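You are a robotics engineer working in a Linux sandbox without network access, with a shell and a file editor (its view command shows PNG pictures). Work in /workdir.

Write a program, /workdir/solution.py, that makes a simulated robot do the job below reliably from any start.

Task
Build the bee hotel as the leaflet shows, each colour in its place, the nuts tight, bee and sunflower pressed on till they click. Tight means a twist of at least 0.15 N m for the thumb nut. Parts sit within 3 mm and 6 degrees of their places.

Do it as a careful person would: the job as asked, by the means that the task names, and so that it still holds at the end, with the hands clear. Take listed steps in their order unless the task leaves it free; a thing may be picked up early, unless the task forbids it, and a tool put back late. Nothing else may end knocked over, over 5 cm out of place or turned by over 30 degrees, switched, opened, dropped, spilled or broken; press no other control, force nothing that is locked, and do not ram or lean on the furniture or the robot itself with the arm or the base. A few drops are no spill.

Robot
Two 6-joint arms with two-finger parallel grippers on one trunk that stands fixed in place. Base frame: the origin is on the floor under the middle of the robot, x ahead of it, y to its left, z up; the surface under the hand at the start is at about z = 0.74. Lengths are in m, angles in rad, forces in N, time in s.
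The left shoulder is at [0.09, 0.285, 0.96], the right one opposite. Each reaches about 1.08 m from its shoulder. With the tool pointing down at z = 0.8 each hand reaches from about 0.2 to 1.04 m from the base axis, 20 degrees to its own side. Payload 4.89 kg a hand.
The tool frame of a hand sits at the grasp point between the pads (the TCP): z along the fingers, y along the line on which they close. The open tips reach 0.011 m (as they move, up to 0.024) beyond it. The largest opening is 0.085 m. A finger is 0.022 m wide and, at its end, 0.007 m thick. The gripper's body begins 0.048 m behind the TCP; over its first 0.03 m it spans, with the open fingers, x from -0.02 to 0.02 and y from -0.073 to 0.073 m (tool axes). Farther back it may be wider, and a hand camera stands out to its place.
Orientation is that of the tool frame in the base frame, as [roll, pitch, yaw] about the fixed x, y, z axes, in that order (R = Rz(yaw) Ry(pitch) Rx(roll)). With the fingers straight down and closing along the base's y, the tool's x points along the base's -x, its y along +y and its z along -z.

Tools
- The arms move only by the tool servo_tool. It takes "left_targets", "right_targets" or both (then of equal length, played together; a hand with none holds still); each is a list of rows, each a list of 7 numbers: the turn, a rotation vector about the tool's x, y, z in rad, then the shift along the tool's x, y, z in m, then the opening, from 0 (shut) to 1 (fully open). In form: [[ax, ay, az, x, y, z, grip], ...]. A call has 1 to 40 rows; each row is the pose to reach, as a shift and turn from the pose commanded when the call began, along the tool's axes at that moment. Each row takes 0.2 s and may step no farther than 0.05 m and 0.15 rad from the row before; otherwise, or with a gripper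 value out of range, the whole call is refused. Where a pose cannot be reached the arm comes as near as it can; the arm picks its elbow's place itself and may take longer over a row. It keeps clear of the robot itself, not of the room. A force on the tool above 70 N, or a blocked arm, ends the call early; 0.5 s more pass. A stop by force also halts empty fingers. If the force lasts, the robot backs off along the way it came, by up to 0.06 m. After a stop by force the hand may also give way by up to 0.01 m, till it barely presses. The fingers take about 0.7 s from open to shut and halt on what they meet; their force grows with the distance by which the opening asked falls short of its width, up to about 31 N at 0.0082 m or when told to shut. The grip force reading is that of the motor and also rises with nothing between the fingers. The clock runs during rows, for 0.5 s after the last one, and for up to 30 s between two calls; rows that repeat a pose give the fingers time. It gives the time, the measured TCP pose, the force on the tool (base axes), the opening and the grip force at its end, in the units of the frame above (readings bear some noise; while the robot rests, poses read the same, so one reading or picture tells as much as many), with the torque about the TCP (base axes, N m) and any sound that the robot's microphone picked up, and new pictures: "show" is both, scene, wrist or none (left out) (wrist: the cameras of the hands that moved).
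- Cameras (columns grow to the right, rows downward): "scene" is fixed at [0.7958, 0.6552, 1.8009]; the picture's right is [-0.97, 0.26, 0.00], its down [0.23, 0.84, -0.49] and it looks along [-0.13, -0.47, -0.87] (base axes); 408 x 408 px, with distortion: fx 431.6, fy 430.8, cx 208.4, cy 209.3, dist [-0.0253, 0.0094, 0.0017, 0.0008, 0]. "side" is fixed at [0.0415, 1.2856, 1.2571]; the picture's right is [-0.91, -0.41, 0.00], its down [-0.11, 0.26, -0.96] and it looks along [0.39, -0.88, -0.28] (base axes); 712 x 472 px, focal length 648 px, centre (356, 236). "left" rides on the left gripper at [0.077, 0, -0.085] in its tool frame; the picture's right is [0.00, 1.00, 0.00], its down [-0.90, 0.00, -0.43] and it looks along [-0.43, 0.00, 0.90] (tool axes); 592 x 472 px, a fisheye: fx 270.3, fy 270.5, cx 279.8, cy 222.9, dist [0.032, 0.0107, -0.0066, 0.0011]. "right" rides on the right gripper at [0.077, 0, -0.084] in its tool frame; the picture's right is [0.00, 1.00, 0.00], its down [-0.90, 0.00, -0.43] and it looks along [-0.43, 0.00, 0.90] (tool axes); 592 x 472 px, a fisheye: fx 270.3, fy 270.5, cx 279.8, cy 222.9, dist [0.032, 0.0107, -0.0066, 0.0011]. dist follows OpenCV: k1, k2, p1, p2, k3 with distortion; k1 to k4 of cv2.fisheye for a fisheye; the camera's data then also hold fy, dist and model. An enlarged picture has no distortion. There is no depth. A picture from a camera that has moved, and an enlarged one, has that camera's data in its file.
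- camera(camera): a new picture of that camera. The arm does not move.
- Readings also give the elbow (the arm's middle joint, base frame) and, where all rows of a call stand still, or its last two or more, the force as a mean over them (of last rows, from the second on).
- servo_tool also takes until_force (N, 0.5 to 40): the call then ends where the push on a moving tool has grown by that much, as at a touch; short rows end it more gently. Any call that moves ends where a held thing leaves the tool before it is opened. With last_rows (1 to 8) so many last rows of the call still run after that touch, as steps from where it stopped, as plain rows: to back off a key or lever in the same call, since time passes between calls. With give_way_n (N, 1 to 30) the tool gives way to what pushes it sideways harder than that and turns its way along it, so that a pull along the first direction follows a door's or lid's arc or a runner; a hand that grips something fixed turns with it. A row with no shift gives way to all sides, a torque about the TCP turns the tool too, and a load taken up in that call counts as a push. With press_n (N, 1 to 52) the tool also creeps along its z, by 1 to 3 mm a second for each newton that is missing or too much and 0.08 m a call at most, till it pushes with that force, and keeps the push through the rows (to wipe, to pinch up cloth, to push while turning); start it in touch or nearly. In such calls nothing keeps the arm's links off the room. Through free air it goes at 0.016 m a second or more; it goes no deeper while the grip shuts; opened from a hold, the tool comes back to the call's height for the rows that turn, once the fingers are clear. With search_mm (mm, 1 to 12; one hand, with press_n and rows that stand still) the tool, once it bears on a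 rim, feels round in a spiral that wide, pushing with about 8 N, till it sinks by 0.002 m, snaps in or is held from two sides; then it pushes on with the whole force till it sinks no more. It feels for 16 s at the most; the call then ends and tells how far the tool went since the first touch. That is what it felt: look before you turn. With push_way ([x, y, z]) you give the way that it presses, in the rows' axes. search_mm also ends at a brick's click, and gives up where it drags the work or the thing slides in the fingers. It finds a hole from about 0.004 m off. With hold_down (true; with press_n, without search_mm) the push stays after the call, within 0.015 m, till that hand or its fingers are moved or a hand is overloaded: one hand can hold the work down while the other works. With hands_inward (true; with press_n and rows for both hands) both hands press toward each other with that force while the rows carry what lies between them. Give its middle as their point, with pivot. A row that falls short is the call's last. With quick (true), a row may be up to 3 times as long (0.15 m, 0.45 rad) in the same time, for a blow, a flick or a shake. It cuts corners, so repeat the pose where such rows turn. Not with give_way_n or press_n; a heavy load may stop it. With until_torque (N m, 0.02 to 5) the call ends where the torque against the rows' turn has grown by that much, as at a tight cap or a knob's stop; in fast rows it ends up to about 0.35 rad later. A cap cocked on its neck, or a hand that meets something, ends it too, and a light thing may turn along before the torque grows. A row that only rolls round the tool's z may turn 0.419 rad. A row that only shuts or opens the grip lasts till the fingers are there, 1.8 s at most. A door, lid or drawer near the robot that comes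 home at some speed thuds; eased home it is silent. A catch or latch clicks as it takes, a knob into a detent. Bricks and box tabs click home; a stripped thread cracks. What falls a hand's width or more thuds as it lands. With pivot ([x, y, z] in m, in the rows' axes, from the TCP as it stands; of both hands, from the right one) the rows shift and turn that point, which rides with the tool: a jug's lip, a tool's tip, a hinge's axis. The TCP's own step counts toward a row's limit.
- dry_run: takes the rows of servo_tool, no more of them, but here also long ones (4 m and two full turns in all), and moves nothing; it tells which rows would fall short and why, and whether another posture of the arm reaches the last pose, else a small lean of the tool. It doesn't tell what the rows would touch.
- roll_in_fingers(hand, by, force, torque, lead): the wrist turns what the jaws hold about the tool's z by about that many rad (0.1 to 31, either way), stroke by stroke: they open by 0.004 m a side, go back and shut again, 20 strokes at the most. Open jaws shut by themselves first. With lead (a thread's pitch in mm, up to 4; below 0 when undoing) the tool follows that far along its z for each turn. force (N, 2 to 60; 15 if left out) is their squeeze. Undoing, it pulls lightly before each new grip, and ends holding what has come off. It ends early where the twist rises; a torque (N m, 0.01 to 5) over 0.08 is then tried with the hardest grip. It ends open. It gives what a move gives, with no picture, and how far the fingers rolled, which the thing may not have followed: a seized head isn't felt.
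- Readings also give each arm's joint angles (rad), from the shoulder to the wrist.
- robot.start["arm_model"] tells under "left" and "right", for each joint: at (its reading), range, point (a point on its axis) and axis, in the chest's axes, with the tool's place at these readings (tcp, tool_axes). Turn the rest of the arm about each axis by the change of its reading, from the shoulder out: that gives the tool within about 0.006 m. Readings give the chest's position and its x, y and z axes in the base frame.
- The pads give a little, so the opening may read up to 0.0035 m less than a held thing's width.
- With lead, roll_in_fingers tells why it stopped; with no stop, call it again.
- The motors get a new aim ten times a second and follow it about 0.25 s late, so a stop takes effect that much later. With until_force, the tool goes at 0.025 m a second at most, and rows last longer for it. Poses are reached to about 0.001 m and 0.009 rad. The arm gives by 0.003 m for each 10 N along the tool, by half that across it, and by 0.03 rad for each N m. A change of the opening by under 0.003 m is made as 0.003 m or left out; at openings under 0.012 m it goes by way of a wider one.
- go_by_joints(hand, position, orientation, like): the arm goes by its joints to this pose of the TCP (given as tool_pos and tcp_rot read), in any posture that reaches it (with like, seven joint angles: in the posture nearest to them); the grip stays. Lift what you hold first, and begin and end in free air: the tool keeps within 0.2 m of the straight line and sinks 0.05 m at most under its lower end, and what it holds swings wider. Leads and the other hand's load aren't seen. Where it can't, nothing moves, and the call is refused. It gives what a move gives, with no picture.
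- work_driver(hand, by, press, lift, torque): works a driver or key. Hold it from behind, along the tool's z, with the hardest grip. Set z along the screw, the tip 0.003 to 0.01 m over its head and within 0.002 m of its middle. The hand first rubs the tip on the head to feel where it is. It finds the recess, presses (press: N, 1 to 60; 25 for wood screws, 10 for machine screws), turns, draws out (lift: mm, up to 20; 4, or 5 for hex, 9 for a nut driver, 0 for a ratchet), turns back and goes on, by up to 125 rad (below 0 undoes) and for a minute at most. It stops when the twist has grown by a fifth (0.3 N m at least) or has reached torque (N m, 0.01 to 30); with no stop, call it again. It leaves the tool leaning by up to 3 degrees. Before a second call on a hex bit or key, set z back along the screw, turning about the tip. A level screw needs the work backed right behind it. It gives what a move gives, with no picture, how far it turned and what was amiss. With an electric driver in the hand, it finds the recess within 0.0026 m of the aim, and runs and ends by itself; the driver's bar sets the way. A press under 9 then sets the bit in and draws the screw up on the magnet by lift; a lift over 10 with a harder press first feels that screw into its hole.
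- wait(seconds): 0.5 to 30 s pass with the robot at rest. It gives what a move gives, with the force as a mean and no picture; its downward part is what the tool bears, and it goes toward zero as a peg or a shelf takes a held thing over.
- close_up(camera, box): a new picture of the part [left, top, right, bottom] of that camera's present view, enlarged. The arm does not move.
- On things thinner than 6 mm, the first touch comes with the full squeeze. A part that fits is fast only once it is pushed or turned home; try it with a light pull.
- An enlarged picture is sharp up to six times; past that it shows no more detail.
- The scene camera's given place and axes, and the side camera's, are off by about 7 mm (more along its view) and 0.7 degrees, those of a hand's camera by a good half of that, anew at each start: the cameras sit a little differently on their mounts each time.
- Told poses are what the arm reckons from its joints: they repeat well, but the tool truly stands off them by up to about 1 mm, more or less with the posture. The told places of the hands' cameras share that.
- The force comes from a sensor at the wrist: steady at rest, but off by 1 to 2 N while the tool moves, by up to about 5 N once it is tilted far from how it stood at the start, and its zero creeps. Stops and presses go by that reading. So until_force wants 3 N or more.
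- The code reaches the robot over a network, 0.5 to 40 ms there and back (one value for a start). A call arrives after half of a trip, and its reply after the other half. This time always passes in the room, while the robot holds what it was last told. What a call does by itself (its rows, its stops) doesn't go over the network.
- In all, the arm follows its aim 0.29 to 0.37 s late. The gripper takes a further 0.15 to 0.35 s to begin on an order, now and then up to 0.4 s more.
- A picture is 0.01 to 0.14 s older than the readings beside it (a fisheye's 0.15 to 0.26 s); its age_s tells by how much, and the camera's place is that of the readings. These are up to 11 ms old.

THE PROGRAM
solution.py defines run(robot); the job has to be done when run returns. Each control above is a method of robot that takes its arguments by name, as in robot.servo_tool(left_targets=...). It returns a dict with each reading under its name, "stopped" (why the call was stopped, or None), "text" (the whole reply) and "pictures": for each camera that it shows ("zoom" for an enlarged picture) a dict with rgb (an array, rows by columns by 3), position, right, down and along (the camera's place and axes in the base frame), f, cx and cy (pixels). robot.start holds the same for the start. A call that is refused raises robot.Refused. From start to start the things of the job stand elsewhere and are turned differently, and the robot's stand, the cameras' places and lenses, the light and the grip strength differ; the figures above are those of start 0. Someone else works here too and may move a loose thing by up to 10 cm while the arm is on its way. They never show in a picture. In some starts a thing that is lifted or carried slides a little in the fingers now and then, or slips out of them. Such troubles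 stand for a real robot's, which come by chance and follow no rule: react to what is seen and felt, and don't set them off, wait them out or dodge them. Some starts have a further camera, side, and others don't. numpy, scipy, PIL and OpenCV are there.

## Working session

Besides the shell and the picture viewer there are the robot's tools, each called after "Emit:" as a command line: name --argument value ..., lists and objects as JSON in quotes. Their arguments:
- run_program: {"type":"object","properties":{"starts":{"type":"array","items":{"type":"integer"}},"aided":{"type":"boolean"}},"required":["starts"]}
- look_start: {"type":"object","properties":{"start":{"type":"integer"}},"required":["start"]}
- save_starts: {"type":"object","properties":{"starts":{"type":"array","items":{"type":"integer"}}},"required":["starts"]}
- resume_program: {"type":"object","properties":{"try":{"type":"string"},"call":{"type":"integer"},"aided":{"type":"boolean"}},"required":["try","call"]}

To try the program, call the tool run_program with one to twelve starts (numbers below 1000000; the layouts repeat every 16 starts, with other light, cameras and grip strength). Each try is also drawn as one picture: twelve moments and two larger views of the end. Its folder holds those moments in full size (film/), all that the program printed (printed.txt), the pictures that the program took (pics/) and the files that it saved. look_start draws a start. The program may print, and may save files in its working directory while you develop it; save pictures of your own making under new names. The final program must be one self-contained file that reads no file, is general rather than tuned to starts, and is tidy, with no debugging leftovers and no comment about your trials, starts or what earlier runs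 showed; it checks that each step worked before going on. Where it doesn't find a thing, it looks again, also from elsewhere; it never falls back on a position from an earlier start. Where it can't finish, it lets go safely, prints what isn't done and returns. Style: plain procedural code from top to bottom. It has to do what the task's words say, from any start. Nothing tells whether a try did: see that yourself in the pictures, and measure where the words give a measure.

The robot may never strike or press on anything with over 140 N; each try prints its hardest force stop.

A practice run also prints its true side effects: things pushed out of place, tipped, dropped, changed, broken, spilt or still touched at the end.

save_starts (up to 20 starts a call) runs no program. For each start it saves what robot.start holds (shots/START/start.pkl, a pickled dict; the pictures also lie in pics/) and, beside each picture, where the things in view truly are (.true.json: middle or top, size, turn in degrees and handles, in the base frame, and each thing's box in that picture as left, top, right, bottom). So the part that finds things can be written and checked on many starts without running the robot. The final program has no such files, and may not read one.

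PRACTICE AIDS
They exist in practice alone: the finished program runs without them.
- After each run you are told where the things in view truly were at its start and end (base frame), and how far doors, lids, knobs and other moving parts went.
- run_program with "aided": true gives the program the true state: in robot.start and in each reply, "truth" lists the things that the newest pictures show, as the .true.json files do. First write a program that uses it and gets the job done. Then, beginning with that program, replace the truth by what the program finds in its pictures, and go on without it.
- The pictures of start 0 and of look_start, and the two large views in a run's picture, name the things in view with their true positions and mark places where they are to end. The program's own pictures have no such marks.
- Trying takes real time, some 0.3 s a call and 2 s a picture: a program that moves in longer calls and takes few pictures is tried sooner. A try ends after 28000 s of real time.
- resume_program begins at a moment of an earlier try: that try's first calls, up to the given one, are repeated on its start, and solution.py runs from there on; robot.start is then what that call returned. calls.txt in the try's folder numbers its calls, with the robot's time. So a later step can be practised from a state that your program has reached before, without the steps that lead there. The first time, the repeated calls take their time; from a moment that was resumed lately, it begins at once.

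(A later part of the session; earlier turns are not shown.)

```bash
cd /workdir/dev; cat build.sh; cat src/00* src/10_shapes.py
```

```text
#!/bin/bash
# build.sh [dev [extra.py] | final]
cd /workdir/dev
if [ "$1" = final ]; then cat src/[0-8]*.py | grep -v '# dev$' > ../solution.py
else cat src/[0-9]*.py $2 > ../solution.py; fi
python3 -m py_compile ../solution.py && wc -l ../solution.py; rm -rf ../__pycache__
"""Builds the bee hotel: canes, wall slats, rim, thumb nuts, sunflower and bee.

Lengths are in mm and poses are 4 x 4 matrices in the base frame; only the calls to the
robot use metres. A thing's own frame has its origin under its middle, with z up.
"""
import contextlib
import itertools

import cv2
import numpy as np
from numpy.linalg import inv, norm
from scipy.optimize import differential_evolution
from scipy.spatial import ConvexHull, cKDTree
from scipy.spatial.transform import Rotation

HANDS = ('left', 'right')
UP = np.array([0.0, 0.0, 1.0])


# ---------------------------------------------------------------- geometry

def frame(x=0.0, y=0.0, z=0.0, yaw=0.0):
    c, s = np.cos(yaw), np.sin(yaw)
    return np.array([[c, -s, 0, x], [s, c, 0, y], [0, 0, 1, z], [0, 0, 0, 1.0]])


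def twist(six):
    """The pose that turns by six[:3] (a rotation vector) and shifts by six[3:]."""
    pose = np.eye(4)
    pose[:3, :3] = Rotation.from_rotvec(six[:3]).as_matrix()
    pose[:3, 3] = six[3:]
    return pose


def carried(pose, points):
    return points @ pose[:3, :3].T + pose[:3, 3]


def raised(pose, height):
    return frame(z=height) @ pose


def yaw_of(pose):
    return np.arctan2(pose[1, 0], pose[0, 0])


def lean_of(pose):
    return np.arccos(np.clip(pose[2, 2], -1, 1))


def wrapped(angle):
    return (angle + np.pi) % (2 * np.pi) - np.pi


def polar(radius, degrees):
    return radius * np.cos(np.radians(degrees)), radius * np.sin(np.radians(degrees))


def oval(a, b=None, at=(0, 0), turn=0.0, corners=32):
    t = np.arange(corners) * 2 * np.pi / corners
    return np.c_[a * np.cos(t), (b or a) * np.sin(t)] @ frame(yaw=turn)[:2, :2].T + at


def hexagon(apothem):
    return oval(apothem / np.cos(np.pi / 6), turn=np.pi / 6, corners=6)


def oblong(x0, x1, y0, y1):
    return np.array([[x0, y0], [x1, y0], [x1, y1], [x0, y1]], float)


def at_height(outline, z):
    return np.c_[outline, np.full(len(outline), float(z))]


def along(path, gap):
    """Evenly spread points on a closed path, and the path's direction at each."""
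    points, ways = [], []
    for a, b in zip(path, np.roll(path, -1, 0)):
        count = max(1 if len(path) > 6 else 6, round(norm(b - a) / gap))
        points.append(a + np.outer((np.arange(count) + 0.5) / count, b - a))
        ways.append(np.tile((b - a) / norm(b - a), (count, 1)))
    return np.vstack(points), np.vstack(ways)


def body(outline, z0, z1, top=None):
    """A convex body: its faces, for sight lines, and points all over it, for clearances."""
    low, high = at_height(outline, z0), at_height(outline if top is None else top, z1)
    faces = np.unique(ConvexHull(np.vstack([low, high])).equations.round(5), axis=0)
    rings = [low + (high - low) * t for t in np.linspace(0, 1, int((z1 - z0) / 9) + 2)]
    rings += [high.mean(0) + (high - high.mean(0)) * t for t in (0.25, 0.5, 0.75)]
    points = np.vstack([np.vstack([ring, along(ring, 5)[0]]) for ring in rings])
    keep = np.unique((points / 3).round(), axis=0, return_index=True)[1]
    return dict(faces=faces, points=points[keep], corners=np.vstack([low, high]))


def hidden(points, eye, pose, bodies, margin):
    """Which points the bodies, grown by the margin, hide from the eye."""
    points, eye = carried(inv(pose), points), carried(inv(pose), eye)
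    result = np.zeros(len(points), bool)
    for one in bodies:
        normals, offsets = one['faces'][:, :3], one['faces'][:, 3]
        rate = (eye - points) @ normals.T + 1e-9
        t = (margin - offsets - points @ normals.T) / rate
        result |= np.where(rate < 0, t, 0).max(1).clip(0) < np.where(rate > 0, t, 1).min(1)
    return result


# ---------------------------------------------------------------- the kit
# bodies: convex pieces.  walls: upright outlines, seen as silhouettes.  lines: edges between
# two colours.  paint: (colour, weight, outline, height), with weights below 0 for "not here".

STUD_RADIUS = 61.5
STUD_ANGLES = (90, 210, 330)
SOCKETS = [(0, 0)] + [polar(29, a) for a in range(0, 360, 60)]
STUDS = [polar(STUD_RADIUS, a) for a in STUD_ANGLES]
PEGS = [polar(STUD_RADIUS, a) for a in (30, 150)]
SLAT = np.array([[-40, -5], [40, -5], [34.3, 5], [-34.3, 5]])
WINGS = [oval(7.5, 3.6, (-1, 4.8 * side), -0.48 * side, 20) for side in (1, -1)]
PETALS = np.array([polar(r, a + b) for a in range(0, 360, 36)
                   for r, b in ((18.8, 0), (16.6, 10.5), (13.9, 18), (16.6, 25.5))])
RIM_SIDES = [np.vstack([np.roll(hexagon(78), -k, 0)[:2], np.roll(hexagon(46), -k, 0)[1::-1]])
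             for k in range(6)]

SHAPES = {
    'cane': dict(
        bodies=[body(oval(11.8, corners=16), 0.8, 53.6)],
        walls=[(oval(11.8), 0.8, 53.6)],
        lines=[at_height(oval(5), z) for z in (0, 55)],
        paint=[('own', 0.6, oval(8), 55), ('own', 0.2, oval(8), 38), ('own', 0.2, oval(8), 20),
               ('own', -0.3, oval(1.5), 55), ('own', -0.5, oval(16), 55)]),
    'slat': dict(
        bodies=[body(SLAT, 0, 66)],
        walls=[(SLAT, 0, 66)],
        lines=[],
        paint=[('own', 0.7, oblong(-33, 33, -2.5, 2.5), 66), ('own', 0.3, oblong(-33, 33, -2.5, 2.5), 45),
               ('own', -0.7, oblong(-46, 46, -10, 10), 66)]),
    'rim': dict(
        bodies=[body(side, 0, 9) for side in RIM_SIDES] + [body(oval(2, at=p, corners=6), 9, 15) for p in PEGS],
        walls=[(hexagon(78), 0, 9), (hexagon(46)[::-1], 0, 9)],
        lines=[at_height(oval(3.6, at=p, corners=12), 9) for p in STUDS],
        paint=[('teal', 0.45, hexagon(74.5), 9), ('teal', 0.45, hexagon(49), 9),
               ('teal', -0.5, hexagon(83), 9), ('teal', -0.5, hexagon(41), 9)]
        + [('black', 0.03, oval(16, 3.5, polar(62, a), np.radians(a + 90)), 9) for a in (240, 300)]
        + [('black', 0.013, oval(1.5, at=p), 9) for p in STUDS]),
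    'nut': dict(
        bodies=[body(oval(12.9, corners=16), 4.6, 13.4), body(oval(6, corners=8), 0, 4.6)],
        walls=[(oval(12.9), 4.6, 13.4)],
        lines=[at_height(oval(3.3), 14)],
        paint=[('yellow', 0.5, oval(6), 14), ('yellow', 0.5, oval(10), 14), ('yellow', -0.6, oval(17.5), 8),
               ('brown', -0.5, oval(5.5), 14), ('black', -0.5, oval(8), 14), ('white', -0.5, oval(6), 14)]),
    'sunflower': dict(
        bodies=[body(oval(13.9, corners=10, turn=np.pi / 10), 0.8, 4.0), body(oval(7.5, corners=16), 4.1, 12.9)],
        walls=[(PETALS, 0.8, 4.0), (oval(7.5), 4.1, 12.9)],
        lines=[],
        paint=[('yellow', 0.4, oval(12.5), 3), ('yellow', 0.1, oval(16, corners=10), 3), ('brown', 0.5, oval(4), 14),
               ('yellow', -0.1, oval(18, corners=10, turn=np.pi / 10), 3), ('yellow', -0.5, oval(23), 3)]),
    'bee': dict(
        bodies=[body(oval(16, 8.4, corners=16), 0, 10.5)],
        walls=[(oval(16, 8.4), 0, 10.5)],
        lines=[at_height(wing, 14.9) for wing in WINGS],
        paint=[('white', 0.2, oval(4.5, 1.5, (-1, 4.8 * side), -0.48 * side), 15) for side in (1, -1)]
        + [('black', 0.2, oval(1, 3, (13, 0)), 11), ('black', 0.1, oval(0.5, 2, (-14, 0)), 10),
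           ('yellow', 0.15, oval(0.5, 4, (8.7, 0)), 13), ('yellow', 0.15, oval(0.5, 4, (-10, 0)), 12),
           ('table', 0.6, oval(23, 17), 8), ('table', -0.6, oval(12, 5), 11), ('yellow', -0.4, oval(1, 3, (13, 0)), 11)]),
    'board': dict(
        bodies=[body(hexagon(82), 0, 16), body(hexagon(47), 16, 46), body(oblong(-13, 13, 85, 120), 0, 5)]
        + [body(oval(3, at=p, corners=8), 16, 90) for p in STUDS],
        walls=[(hexagon(82), 0, 16), (hexagon(47), 16, 46)],
        lines=[at_height(oval(12.3, at=p, corners=24), 46) for p in SOCKETS] + [at_height(hexagon(70.85), 16)],
        paint=[('brown', 0.6, hexagon(77), 16), ('brown', 0.2, oblong(-8, 8, 98, 114), 5),
               ('wood', 0.2, hexagon(44), 46), ('brown', -0.6, hexagon(89), 10)]),
    'rack': dict(
        bodies=[body(oblong(-52, 52, -60, 60), 0, 18)],
        walls=[(oblong(-52, 52, -60, 60), 0.5, 18)],
        lines=[],
        paint=[('wood', 0.6, oblong(-47, 47, -55, 55), 18), ('wood', -0.6, oblong(-60, 60, -68, 68), 14)]),
    'leaflet': dict(
        bodies=[body(oblong(0, 200, -211, 211), 0, 262, oblong(148, 152, -211, 211))],
        walls=[],
        lines=[np.array([[0, -211, 2], [150, -211, 263], [150, 211, 263], [0, 211, 2.0]])],
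        paint=[('white', 0.25, oblong(z * 0.577 - 1, z * 0.577 + 1, -204, 204), z) for z in (8, 60)]
        + [('white', 0.125, oval(1, 4, (z * 0.577, y)), z) for z in (8, 60) for y in (-202, 202)]
        + [('white', -0.125, oval(1, 4, (z * 0.577, y)), z) for z in (8, 60) for y in (-224, 224)]
        + [('white', -0.5, oblong(-12, -10, -204, 204), 0)]),
    'table': dict(
        bodies=[], walls=[], lines=[],
        paint=[('table', 1.0, oblong(-380, 380, -630, 630), 0), ('table', -1.0, oblong(-420, 420, -670, 670), 0)]),
}
RACK_SLOTS = [frame(0, y, 8) for y in (-42, 0, 42)]

# The things on the table. One that rests in a rack or on the board has that as its holder,
# and its pose is then given in the holder's frame.
things = []


def new_thing(kind, colour=None, pose=None, holder=None):
    return dict(kind=kind, colour=colour, pose=np.eye(4) if pose is None else pose, holder=holder,
                done=False, fallen=False, moves=0, tries=0)


def pose_of(thing):
    return thing['pose'] if thing['holder'] is None else pose_of(thing['holder']) @ thing['pose']


def set_pose(thing, pose):
    thing['pose'] = pose if thing['holder'] is None else inv(pose_of(thing['holder'])) @ pose


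def points_of(some_things):
    return np.vstack([np.zeros((0, 3))] + [carried(pose_of(thing), one['points'])
                                           for thing in some_things for one in SHAPES[thing['kind']]['bodies']])


def extent_of(thing):
    """A thing's middle, in its own frame, and how far it reaches from there."""
    points = points_of([new_thing(thing['kind'])])
    middle = (points.min(0) + points.max(0)) / 2
    return middle, norm(points - middle, axis=1).max()


def middle_of(thing):
    return carried(pose_of(thing), extent_of(thing)[0])


def turned_over(thing):
    """Poses, in a thing's own frame, that leave its middle in place: as it is, and half a turn about x, y and z."""
    middle = frame(*extent_of(thing)[0])
    return [middle @ twist([*np.pi * axis, 0, 0, 0]) @ inv(middle) for axis in np.eye(4)[:, 1:]]


def same_ways_up(thing):
    """Those of these poses in which a part can be fitted: canes and slats go in either way up."""
    return turned_over(thing)[:3 if thing['kind'] in ('cane', 'slat') else 1:2]


def load_of(holder):
    return [thing for thing in things if thing['holder'] is holder]


def name_of(thing):
    return ' '.join(word for word in (thing['colour'], thing['kind']) if word)


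def first(kind):
    return next((thing for thing in things if thing['kind'] == kind), None)


def all_like(kind, colour):
    return [thing for thing in things if (thing['kind'], thing['colour']) == (kind, colour)]


def forget(thing):
    things[:] = others_than(thing)


def others_than(thing):
    return [other for other in things if other is not thing]

cat: 'src/00*': No such file or directory
```

```bash
cd /workdir/dev; cat src/20_vision.py src/30_arms.py
```

```text
# ---------------------------------------------------------------- pictures

# Ranges of lightness, red over green and blue over green, as logarithms against the table top.
COLOURS = {
    'table': ((-0.9, 0.6), (-0.05, 0.05), (-0.06, 0.06)),
    'green': ((-1.6, 0.6), (-1.0, -0.07), (-2.0, -0.14)),
    'teal': ((-1.2, 0.6), (-2.0, -0.17), (0.02, 1.0)),
    'beige': ((-0.75, 0.6), (0.0, 0.21), (-0.42, -0.14)),
    'wood': ((-0.8, 0.6), (0.035, 0.2), (-0.32, -0.05)),
    'brown': ((-2.0, -0.5), (0.11, 1.0), (-0.42, 0.1)),
    'yellow': ((-1.3, 0.9), (0.02, 0.6), (-3.0, -0.45)),
    'white': ((-0.7, 0.9), (-0.13, 0.04), (0.05, 0.3)),
    'black': ((-5.0, -0.75), (-0.4, 0.13), (-0.3, 0.5)),
}
SOFTNESS = (0.25, 0.05, 0.06)

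camera_error = {hand: np.eye(4) for hand in HANDS}    # true camera pose in the frame of the told one
table_tint = {}                                       # the table's hue as each camera sees it
table_height = {hand: 740.0 for hand in HANDS}        # as each arm reckons it


def fingertip_reach(opening):
    """How far the fingertips stand beyond the TCP; the fingers swing on 57 mm links."""
    return np.sqrt(57.1 ** 2 - (opening / 2 - 4.9) ** 2) - 32.5


def gripper_boxes(opening):
    """The hand as boxes (x0, x1, y0, y1, z0, z1) in the tool frame, from the two pads back to the wrist."""
    tip, y = fingertip_reach(opening), opening / 2
    finger = [(11, y, y + 7, tip - 38, tip), (8, y, y + 13, tip - 38, tip - 6), (13, y, y + 19, tip - 44, tip - 34),
              (15, y, y + 32, tip - 60, tip - 42), (20, min(y, 10), min(y + 48, 70), tip - 76, tip - 56)]
    return np.array([[-x, x, *sorted((side * y0, side * y1)), z0, z1] for x, y0, y1, z0, z1 in finger for side in (1, -1)]
                    + [[-20, 20, -72, 72, -100, -48], [-42, 42, -44, 44, -190, -96], [-60, 60, -60, 60, -310, -180],
                       [62, 99, -14, 14, -118, -81], [-56, -30, -17, 17, -122, -79]])


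def camera_pose(pic):
    return pic['told'] @ camera_error[pic['hand']]


def project(pic, points, camera=None):
    q = carried(inv(camera_pose(pic) if camera is None else camera), points)
    off_axis = np.hypot(q[:, 0], q[:, 1]) + 1e-9
    angle = np.arctan2(off_axis, q[:, 2])
    return q[:, :2] * (lens_radius(pic, angle) / off_axis)[:, None] * pic['focal'] + pic['centre']


def lens_radius(pic, angle):
    if pic['fisheye'] is None:
        return np.tan(np.minimum(angle, 1.5))
    return angle * np.polyval([*pic['fisheye'][::-1], 1], np.minimum(angle, 1.5) ** 2)


def sight_lines(pic, pixels):
    """Unit vectors, in the base frame, along which these pixels look."""
    flat = (pixels - pic['centre']) / pic['focal']
    radius = norm(flat, axis=1) + 1e-9
    angles = np.linspace(0, 1.45, 400)
    angle = np.interp(radius, lens_radius(pic, angles), angles)
    return np.c_[flat * (np.sin(angle) / radius)[:, None], np.cos(angle)] @ camera_pose(pic)[:3, :3].T


def sample(image, pixels):
    return cv2.remap(image, pixels.astype(np.float32), None, cv2.INTER_LINEAR)


def prepare(raw, hand, tool, opening, load=()):
    """A hand camera's picture with its geometry, the part that the gripper leaves clear, and its tints."""
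    u, _, vt = np.linalg.svd(np.c_[raw['right'], raw['down'], raw['along']])
    told = frame(*np.array(raw['position']) * 1000)
    told[:3, :3] = u @ vt
    pic = dict(hand=hand, told=told, tool=tool, centre=np.array([raw['cx'], raw['cy']]),
               focal=np.array([raw['f'], raw.get('fy', raw['f'])]),
               fisheye=raw['dist'] if raw.get('model') == 'fisheye' else None,
               rgb=cv2.GaussianBlur(raw['rgb'].astype(np.float32), (0, 0), 0.8))
    height, width = raw['rgb'].shape[:2]
    grid = np.stack(np.meshgrid(np.arange(2, width, 4), np.arange(2, height, 4)), -1)
    rays = sight_lines(pic, grid.reshape(-1, 2))
    eye = camera_pose(pic)[:3, 3]
    boxes = [dict(faces=np.c_[np.vstack([np.eye(3), -np.eye(3)]), np.r_[-box[1::2], box[::2]]])
             for box in gripper_boxes(opening)[:11]]
    clear = ~hidden(eye + 400 * rays, eye, tool, boxes, 1.0)
    for thing in load:
        clear &= ~hidden(eye + 400 * rays, eye, pose_of(thing), SHAPES[thing['kind']]['bodies'], 5.0)
    if pic['fisheye'] is not None:
        clear &= rays @ told[:3, 2] > np.cos(1.03)
    small = cv2.erode(clear.reshape(grid.shape[:2]).astype(np.float32), np.ones((3, 3)))
    pic['clear'] = cv2.resize(small, (width, height))
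    logs = np.log(pic['rgb'] + 8)
    tints = np.dstack([logs[..., 1], logs[..., 0] - logs[..., 1], logs[..., 2] - logs[..., 1]])
    seen = tints[2::4, 2::4].reshape(-1, 3)[clear]
    if hand not in table_tint:
        table_tint[hand] = np.median(tints[2::4, 2::4].reshape(-1, 3)[clear & (rays[:, 2] < -0.85)], axis=0)[1:]
    hue = table_tint[hand]
    for _ in range(3):
        bare = (norm(seen[:, 1:] - hue, axis=1) < 0.045) & (seen[:, 0] > np.percentile(seen[:, 0], 90) - 0.7)
        if bare.sum() > 200:
            hue = np.median(seen[bare, 1:], axis=0)
    lightness = np.percentile(seen[bare, 0], 60) if bare.sum() > 200 else np.percentile(seen[:, 0], 85)
    pic['tints'] = cv2.split((tints - np.r_[lightness, hue]).astype(np.float32))
    return pic


def share_of(pic, colour):
    """For each pixel, from 0 to 1, how far it has this colour."""
    share = 1.0
    for tint, (low, high), soft in zip(pic['tints'], COLOURS[colour], SOFTNESS):
        share = share * np.clip(np.minimum(tint - low, high - tint) / soft + 0.5, 0, 1)
    return share


# ---------------------------------------------------------------- finding things by their colours

def paint_of(thing):
    """The colours of a thing, and of what rests in it, as (colour, weight, points in its frame)."""
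    marks = []
    for one in [thing] + load_of(thing):
        place = np.eye(4) if one is thing else one['pose']
        for colour, weight, outline, z in SHAPES[one['kind']]['paint']:
            points = at_height(outline, z)
            points = along(points, 2)[0] if len(outline) < 10 else points
            marks.append((one['colour'] if colour == 'own' else colour, weight, carried(place, points)))
    total = sum(weight for _, weight, _ in marks if weight > 0)
    return [(colour, weight / total, points) for colour, weight, points in marks]


def plan_view(pics, shares, z, xs, ys):
    """A map, on the level z above the table, merged from each picture's share of a colour."""
    knots = [np.linspace(axis[0], axis[-1], len(axis) // 5 + 2) for axis in (xs, ys)]
    among_knots = np.dstack(np.meshgrid(np.linspace(0, len(knots[1]) - 1, len(ys)), np.linspace(0, len(knots[0]) - 1, len(xs))))
    total, weights = 0.0, 1e-3
    for pic, share in zip(pics, shares):
        points = np.stack(np.meshgrid(*knots, [table_height[pic['hand']] + z], indexing='ij'), -1).reshape(-1, 3)
        steepness = (pic['told'][2, 3] - points[:, 2]) / norm(points - pic['told'][:3, 3], axis=1)
        at_knots = np.c_[project(pic, points), steepness ** 4].reshape(len(knots[0]), -1, 3)
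        at_cells = sample(at_knots.astype(np.float32), among_knots)
        weight = sample(pic['clear'], at_cells[..., :2]) * at_cells[..., 2]
        total, weights = total + weight * sample(share, at_cells[..., :2]), weights + weight
    return total / weights


def match(pics, thing, area, cell, yaws, base=0.0, avoid=()):
    """The upright pose, with its middle within the area, at which the thing's colours fit best."""
    marks = paint_of(thing)
    half = int(max(norm(points[:, :2], axis=1).max() for _, _, points in marks) / cell) + 1
    xs = np.arange(area[0] - half * cell, area[1] + (half + 1) * cell, cell)
    ys = np.arange(area[2] - half * cell, area[3] + (half + 1) * cell, cell)
    layers = {}
    for colour, weight, points in marks:
        layers.setdefault((colour, round(points[:, 2].mean() + base)), []).append((weight, points))
    maps = {(colour, z): plan_view(pics, (share_of(pic, colour) for pic in pics), z, xs, ys) for colour, z in layers}
    xs, ys = xs[half:-half], ys[half:-half]
    taken = np.zeros((len(xs), len(ys)), np.uint8)
    for other in avoid:
        for one in SHAPES[other['kind']]['bodies']:
            corners = (carried(pose_of(other), one['corners'])[:, :2] - [xs[0], ys[0]]) / cell
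            cv2.fillConvexPoly(taken, cv2.convexHull(corners[:, ::-1].round().astype(np.int32)), 1)
    taken = cv2.dilate(taken, np.ones((3, 3), np.uint8), iterations=max(1, int(7 / cell)))
    best = -np.inf, None
    for yaw in yaws:
        score = -9.0 * taken
        for key, parts in layers.items():
            kernel = np.zeros((2 * half + 1, 2 * half + 1), np.float32)
            for weight, points in parts:
                cells = (carried(frame(yaw=yaw), points)[:, :2] / cell).round().astype(int) + half
                np.add.at(kernel, (cells[:, 0], cells[:, 1]), weight / len(points))
            score = score + cv2.matchTemplate(maps[key], kernel, cv2.TM_CCORR)
        i, j = np.unravel_index(score.argmax(), score.shape)
        if score[i, j] > best[0]:
            best = float(score[i, j]), frame(xs[i], ys[j], table_height[pics[0]['hand']] + base, yaw)
    return best


def around(pose, radius):
    return pose[0, 3] - radius, pose[0, 3] + radius, pose[1, 3] - radius, pose[1, 3] + radius


# ---------------------------------------------------------------- measuring things by their edges

def edges_facing(shape, eye):
    """Points on those edges of a shape that are turned toward the eye, and their directions."""
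    found = [along(line, 3) for line in shape['lines']]
    for outline, z0, z1 in shape['walls']:
        sides = np.roll(outline, -1, 0) - outline
        facing = (sides[:, ::-1] * [1, -1] * (eye[:2] - outline)).sum(1) > 0
        for z, sign in ((z0, 1), (z1, -1)):
            points, ways = along(at_height(outline, z), 3)
            shown = sign * (ways[:, 1::-1] * [1, -1] * (eye - points)[:, :2]).sum(1) * (eye[2] - z) > 0
            found.append((points[shown], ways[shown]))
        for corner in outline[facing != np.roll(facing, 1)]:
            zs = np.arange(z0 + 1.5, z1 - 1, 2.5)
            if norm(eye[:2] - corner) > 0.15 * abs(eye[2]):
                found.append((np.c_[np.tile(corner, (len(zs), 1)), zs], np.tile(UP, (len(zs), 1))))
    return (np.vstack(part) for part in zip(*found))


def edges_in_view(pic, thing, pose):
    """The edges of a thing, and of the parts fitted to it, that the picture should show, in the thing's frame."""
    eye = camera_pose(pic)[:3, 3]
    places = [pose if one is thing else pose @ one['pose'] if one['holder'] is thing else pose_of(one) for one in things]
    nearby = [(one, place) for one, place in zip(things, places) if norm(place[:2, 3] - pose[:2, 3]) < 260]
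    found = []
    for one, place in nearby:
        if one is thing or one['holder'] is thing and one['done']:
            points, ways = edges_facing(SHAPES[one['kind']], carried(inv(place), eye))
            points, ways = carried(place, points), ways @ place[:3, :3].T
            keep = sample(pic['clear'], project(pic, points)[None])[0] > 0.99
            for other, other_place in nearby:
                margin = -0.3 if other is one else 0.3 if other is one['holder'] else 1.2
                keep[keep] = ~hidden(points[keep], eye, other_place, SHAPES[other['kind']]['bodies'], margin)
            found.append((carried(inv(pose), points[keep]), ways[keep] @ pose[:3, :3]))
    return (np.vstack(part) for part in zip(*found))


def edge_pixels(pic, pose, points, ways):
    """Where edge points appear, the direction across the edge at each, and the pixels to a mm."""
    pixels = project(pic, carried(pose, points))
    run = project(pic, carried(pose, points + 0.1 * ways)) - pixels
    across = run[:, ::-1] * [1, -1] / (norm(run, axis=1, keepdims=True) + 1e-12)
    return pixels, across, pic['focal'][0] / norm(carried(pose, points).mean(0) - pic['told'][:3, 3])


def edge_gaps(pic):
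    """For eight directions, each pixel's distance from the nearest edge that faces that way."""
    if 'gaps' not in pic:
        smooth = cv2.GaussianBlur(pic['rgb'], (0, 0), 1.0)
        dx, dy = (cv2.Sobel(smooth, cv2.CV_32F, *way, scale=4) for way in ((1, 0), (0, 1)))
        channel = np.hypot(dx, dy).argmax(2)[..., None]
        dx, dy = (np.take_along_axis(slope, channel, 2)[..., 0] for slope in (dx, dy))
        level = max(20.0, 2.5 * float(np.percentile(np.hypot(dx, dy), 35)))
        edges = cv2.Canny(dx.astype(np.int16), dy.astype(np.int16), level, 1.6 * level, L2gradient=True) > 0
        facing = np.arctan2(dy, dx)
        pic['gaps'] = np.array([cv2.distanceTransform(np.uint8(~edges | (abs(np.sin(facing - a)) > 0.33)), cv2.DIST_L2, 3)
                                for a in np.arange(8) * np.pi / 8])
    return pic['gaps']


def search(pic, thing, guess, spans, axes=None):
    """Tries all twists within the spans, and gives the pose whose edges lie best on the picture's."""
    axes = guess if axes is None else axes
    points, ways = edges_in_view(pic, thing, guess)
    if len(points) < 8:
        return guess
    points, ways = points[::len(points) // 120 + 1], ways[::len(points) // 120 + 1]
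    _, across, scale = edge_pixels(pic, guess, points, ways)
    facing = np.round(np.arctan2(across[:, 1], across[:, 0]) * 8 / np.pi).astype(int) % 8
    local, gaps = carried(inv(axes) @ guess, points), edge_gaps(pic)
    steps = [0.8 / norm(local, axis=1).max()] * 3 + [0.7] * 3
    values = [np.arange(-(span // step), span // step + 1) * step for span, step in zip(spans, steps)]
    turns, shifts = (np.stack(np.meshgrid(*part), -1).reshape(-1, 3) for part in (values[:3], values[3:]))
    best = -np.inf, None
    for turn in turns:
        moved = (carried(twist([*turn, 0, 0, 0]), local) + shifts[:, None]).reshape(-1, 3)
        pixels = project(pic, carried(axes, moved)).round().clip(0, np.array(gaps.shape[:0:-1]) - 1).astype(int)
        gap = gaps[np.tile(facing, len(shifts)), pixels[:, 1], pixels[:, 0]].clip(0, 99).reshape(len(shifts), -1)
        changes = np.c_[np.tile(turn, (len(shifts), 1)), shifts]
        score = np.exp(-0.5 * (gap / max(1.2, 0.45 * scale)) ** 2).mean(1) - 0.03 * norm(changes / np.maximum(spans, 1e-6), axis=1)
        if score.max() > best[0]:
            best = score.max(), changes[score.argmax()]
    return axes @ twist(best[1]) @ inv(axes) @ guess


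def observe(pic, thing, pose, window):
    """Looks across each expected edge, window mm to both sides, for the sharpest change of colour."""
    points, ways = edges_in_view(pic, thing, pose)
    if len(points) == 0:
        return dict(pic=pic, points=points, pixels=np.zeros((0, 2)), across=np.zeros((0, 2)), expected=0, scale=1.0)
    pixels, across, scale = edge_pixels(pic, pose, points, ways)
    run = across[:, ::-1] * [-1, 1]
    width = max(2.0, window * scale)
    steps = np.arange(-width - 1, width + 1.01, 0.5)
    lines = pixels[:, None] + across[:, None] * steps[:, None]
    profile = sum(sample(pic['rgb'], lines + run[:, None] * shift) for shift in (-1.5, 0, 1.5)) / 3
    change = norm(profile[:, 2:] - profile[:, :-2], axis=2)
    before, here, after = change[:, :-2], change[:, 1:-1], change[:, 2:]
    peaks = here * (here >= before) * (here >= after)
    k = np.arange(len(points)), np.argmax(np.sqrt(peaks) * np.exp(-0.5 * (steps[2:-2] / width) ** 2), axis=1)
    offset = steps[2:-2][k[1]] + 0.25 * (before - after)[k] / np.minimum((before - 2 * here + after)[k], -1e-6)
    good = peaks[k] > max(2.0, 2.2 * np.percentile(change, 20))
    return dict(pic=pic, points=points[good], pixels=(pixels + across * offset[:, None])[good],
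                across=across[good], expected=len(points), scale=scale)


def misses(seen, pose, camera=None):
    """How far, in mm, the observed edges lie from where this pose puts them."""
    pixels = project(seen['pic'], carried(pose, seen['points']), camera)
    return ((pixels - seen['pixels']) * seen['across']).sum(1) / seen['scale']


def solve(residuals, start, slack, noise):
    """Robust least squares for a correction whose parts are each expected within their slack of 0."""
    slack = np.array(slack, float)
    free = slack > 0

    def spread(x):
        full = np.zeros(len(slack))
        full[free] = x * slack[free]
        return full

    x = start[free] / slack[free]
    for _ in range(3):
        r = residuals(spread(x)) / noise
        slope = np.array([residuals(spread(x + 1e-3 * unit)) / noise - r for unit in np.eye(len(x))]).T / 1e-3
        step = np.zeros(len(x))
        for _ in range(6):
            weighted = slope.T * 0.5 / (1 + (r + slope @ step) ** 2)
            step = -np.linalg.solve(weighted @ slope + np.eye(len(x)), weighted @ r + x)
        x = x + step
    return spread(x)


def measure(pics, thing, guess, slack, windows=(1.2, 0.8, 0.5), axes=None):
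    """Fits a thing's edges. The correction is a twist in the given axes, or in the thing's own.

    Returns the pose, and the share and the number of the expected edge points that were found there."""
    axes = guess if axes is None else axes
    six = np.zeros(6)

    def posed(change):
        return axes @ twist(change) @ inv(axes) @ guess

    for window in windows:
        seen = [observe(pic, thing, posed(six), window) for pic in pics]
        if sum(len(one['points']) for one in seen) < 8:
            return guess, 0.0, 0
        six = solve(lambda change: np.concatenate([misses(one, posed(change)) for one in seen]),
                    six, slack, max(0.2, window / 3))
    hits = sum(int((abs(misses(one, posed(six))) < 0.7 * max(windows[-1], 1 / one['scale'])).sum()) for one in seen)
    return posed(six), hits / sum(one['expected'] for one in seen), hits


# ---------------------------------------------------------------- the arms

FULL_OPENING = 85.0
LONGEST_STRETCH = 806.0      # from the shoulder to the end of the forearm
WIDEST_ROLL = 2.9
CARRY_HEIGHT = 108.0         # of whatever hangs lowest, above the table
CAMERA_PLACE = np.array([77.0, 0.0, -85.0])

link = dict(robot=None, surveys=0, heard='', plan=None)
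hands = {hand: dict(new_thing('hand'), asked=FULL_OPENING) for hand in HANDS}


class Trouble(Exception):
    """A step did not work; the message says how."""


class Missing(Trouble):
    """A thing is not where it was last seen."""


def take_readings(reply):
    for hand, state in hands.items():
        if hand + '_tool_pos' in reply:
            state['pose'] = frame(*np.array(reply[hand + '_tool_pos']) * 1000)
            state['pose'][:3, :3] = Rotation.from_euler('xyz', reply[hand + '_tcp_rot']).as_matrix()
            state['opening'] = reply[hand + '_grip_width'] * 1000
            state['force'] = np.array(reply[hand + '_ft_force'])


def call(control, **arguments):
    try:
        reply = getattr(link['robot'], control)(**arguments)
    except link['robot'].Refused as refusal:
        raise Trouble(f'{control} was refused: {refusal}')
    take_readings(reply)
    link['heard'] += ' '.join(line for line in reply['text'].splitlines() if line.startswith('heard'))
    return reply


def tool_of(hand):
    return hands[hand]['pose']


def other_hand(hand):
    return HANDS[1 - HANDS.index(hand)]


def pointing_down(yaw=0.0, tilt=0.0):
    """The tool's axes with the fingers down, then tilted about the line on which they close."""
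    return frame(yaw=yaw) @ twist([0, np.pi - tilt, 0, 0, 0, 0])


def posture(hand, tool):
    """The arm's pan and stretch, the wrist's roll, and the middles of the two wrist housings."""
    side = 1 if hand == 'left' else -1
    shoulder = hands[hand]['shoulder']
    wrist = tool[:3, 3] - 242 * tool[:3, 2] - shoulder
    pan = np.arctan2(wrist[1], wrist[0]) + side * np.arcsin(min(1.0, 134 / norm(wrist[:2])))
    across = np.array([-np.sin(pan), np.cos(pan), 0])
    ahead = np.cross(tool[:3, 2], across)
    ahead /= norm(ahead)
    housings = np.array([wrist - 100 * ahead, wrist - 100 * ahead + side * 134 * across])
    roll = np.arctan2(-tool[:3, 1] @ ahead, tool[:3, 1] @ np.cross(ahead, tool[:3, 2]))
    return pan, norm(housings[1]), roll, housings + shoulder


def reaches(hand, tool, spare=0.0):
    pan, stretch, roll, _ = posture(hand, tool)
    return 190 < stretch < LONGEST_STRETCH - spare and abs(roll) < WIDEST_ROLL - spare / 40 and abs(pan) < 1.25


def between(hand, start, goal, step):
    """Poses on a straight way, turning the way round that keeps the wrist within its range."""
    ends = []
    for pose in (start, goal):
        axis = np.cross(-UP, pose[:3, 2])
        lean = axis / (norm(axis) + 1e-12) * np.arccos(np.clip(-pose[2, 2], -1, 1))
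        yaw = yaw_of(twist([*-lean, 0, 0, 0]) @ pose @ inv(pointing_down()))
        pan, _, roll, _ = posture(hand, pose)
        ends.append(np.r_[lean, pose[:3, 3], pan + roll + wrapped(yaw - pan - roll)])
    change = ends[1] - ends[0]
    count = int(max(norm(change[3:6]) / step, (norm(change[:3]) + abs(change[6])) / 0.13)) + 1
    return [twist(e[:6]) @ pointing_down(e[6]) for e in np.linspace(ends[0], ends[1], count + 1)[1:]]


def play(hand, poses, **options):
    """Runs the tool through these poses, a row for each, in as many calls as that takes."""
    while True:
        rows = []
        for pose in poses[:40]:
            change = inv(tool_of(hand)) @ pose
            turn = Rotation.from_matrix(change[:3, :3]).as_rotvec()
            if norm(turn) > 2.7:
                break
            rows.append([*map(float, turn), *map(float, change[:3, 3] / 1000), hands[hand]['asked'] / FULL_OPENING])
        reply = call('servo_tool', **{hand + '_targets': rows}, **options)
        poses = poses[len(rows):]
        if reply['stopped'] or not poses:
            return reply


def move(hand, goal, step=40.0, **options):
    return play(hand, between(hand, tool_of(hand), goal, step) + [goal] * 2, **options)


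def set_opening(hand, opening):
    hands[hand]['asked'] = float(np.clip(opening, 0, FULL_OPENING))
    return play(hand, [tool_of(hand)] * 2)


# ---------------------------------------------------------------- keeping clear

def resting_things():
    return [thing for thing in things if all(thing['holder'] is not state for state in hands.values())]


def boxes_with_load(hand):
    """The hand's boxes, and one around what it holds."""
    boxes = gripper_boxes(max(hands[hand]['opening'], hands[hand]['asked']))
    for thing in load_of(hands[hand]):
        corners = carried(thing['pose'], np.vstack([one['corners'] for one in SHAPES[thing['kind']]['bodies']]))
        boxes = np.vstack([boxes, np.c_[corners.min(0), corners.max(0)].ravel()])
    return boxes


def corners_of(tool, boxes):
    return carried(tool, np.vstack([boxes[:, [i, j, k]] for i in (0, 1) for j in (2, 3) for k in (4, 5)]))


def clearance(hand, tool, boxes, points):
    """The least gap, up to 40 mm, from the hand and wrist to these points, the table top and the walls."""
    local = carried(inv(tool), points)
    local = local[(norm(local[:, :2], axis=1) < 170) & (local[:, 2] < boxes[:, 5].max() + 40)]
    gaps = [norm(np.maximum(boxes[:, None, ::2] - local, local - boxes[:, None, 1::2]).clip(0), axis=2).min(initial=40)]
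    gaps.append(corners_of(tool, boxes[6:15])[:, 2].min() - table_height[hand])
    housings = posture(hand, tool)[3]
    tall = points[points[:, 2] > housings[:, 2].min() - 110]
    gaps.append(norm(tall - housings[:, None], axis=2).min(initial=200) - 68)
    if first('table'):
        walls = first('table')['pose'][:2, 3] * [1, -1] + [400, 650]
        gaps.append((walls - corners_of(tool, boxes)[:, :2] * [1, -1]).min())
        gaps.append((walls - housings[:, :2] * [1, -1]).min() - 68)
    return min(gaps)


def at_carry_height(hand, tool, boxes, height=CARRY_HEIGHT):
    return raised(tool, max(0.0, table_height[hand] + height - corners_of(tool, boxes)[:, 2].min()))


def way_to(hand, goal):
    """Poses that lead up, over the things on the table, and down to the goal."""
    start, boxes, points = tool_of(hand), boxes_with_load(hand), points_of(resting_things())
    best = -np.inf, None
    for height, pull in ((0, 0), (0, 60), (0, 140), (50, 0), (50, 140), (170, 0), (170, 220)):
        ends = [at_carry_height(hand, pose, boxes) for pose in (start, goal)]
        vias = [at_carry_height(hand, pose, boxes, CARRY_HEIGHT + height) for pose in ends]
        for via in vias:
            inward = hands[hand]['shoulder'][:2] - via[:2, 3]
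            via[:2, 3] += inward / norm(inward) * min(pull, max(0.0, norm(inward) - 480))
        stops = [ends[0], *vias, ends[1]] if height or pull else ends
        across = [pose for a, b in zip(stops, stops[1:]) for pose in between(hand, a, b, 40)]
        if all(reaches(hand, pose, -5) for pose in across):
            gap = min(clearance(hand, pose, boxes, points) for pose in across)
            if gap > best[0]:
                best = gap, between(hand, start, ends[0], 30) + [ends[0]] + across + between(hand, ends[1], goal, 30)
            if gap > 14:
                break
    if best[0] < 3:
        raise Trouble(f'the {hand} hand has no clear way')
    return best[1]


def travel(hand, goal, opening=None):
    """Takes a hand to a pose in free air, after the other one has made room."""
    if norm(tool_of(other_hand(hand))[:3, 3] - rest_pose(other_hand(hand))[:3, 3]) > 30:
        park(other_hand(hand))
    if opening is not None:
        hands[hand]['asked'] = opening
    near = raised(goal, 10)
    reply = play(hand, way_to(hand, near) + between(hand, near, goal, 5.5) + [goal] * 2)
    if reply['stopped'] or norm(tool_of(hand)[:3, 3] - goal[:3, 3]) > 8:
        raise Trouble(f'the {hand} hand was held up on its way: {reply["stopped"]}')


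def rest_pose(hand):
    return frame(440, 450 if hand == 'left' else -450, 1050) @ pointing_down()


def park(hand):
    play(hand, way_to(hand, rest_pose(hand)))
```

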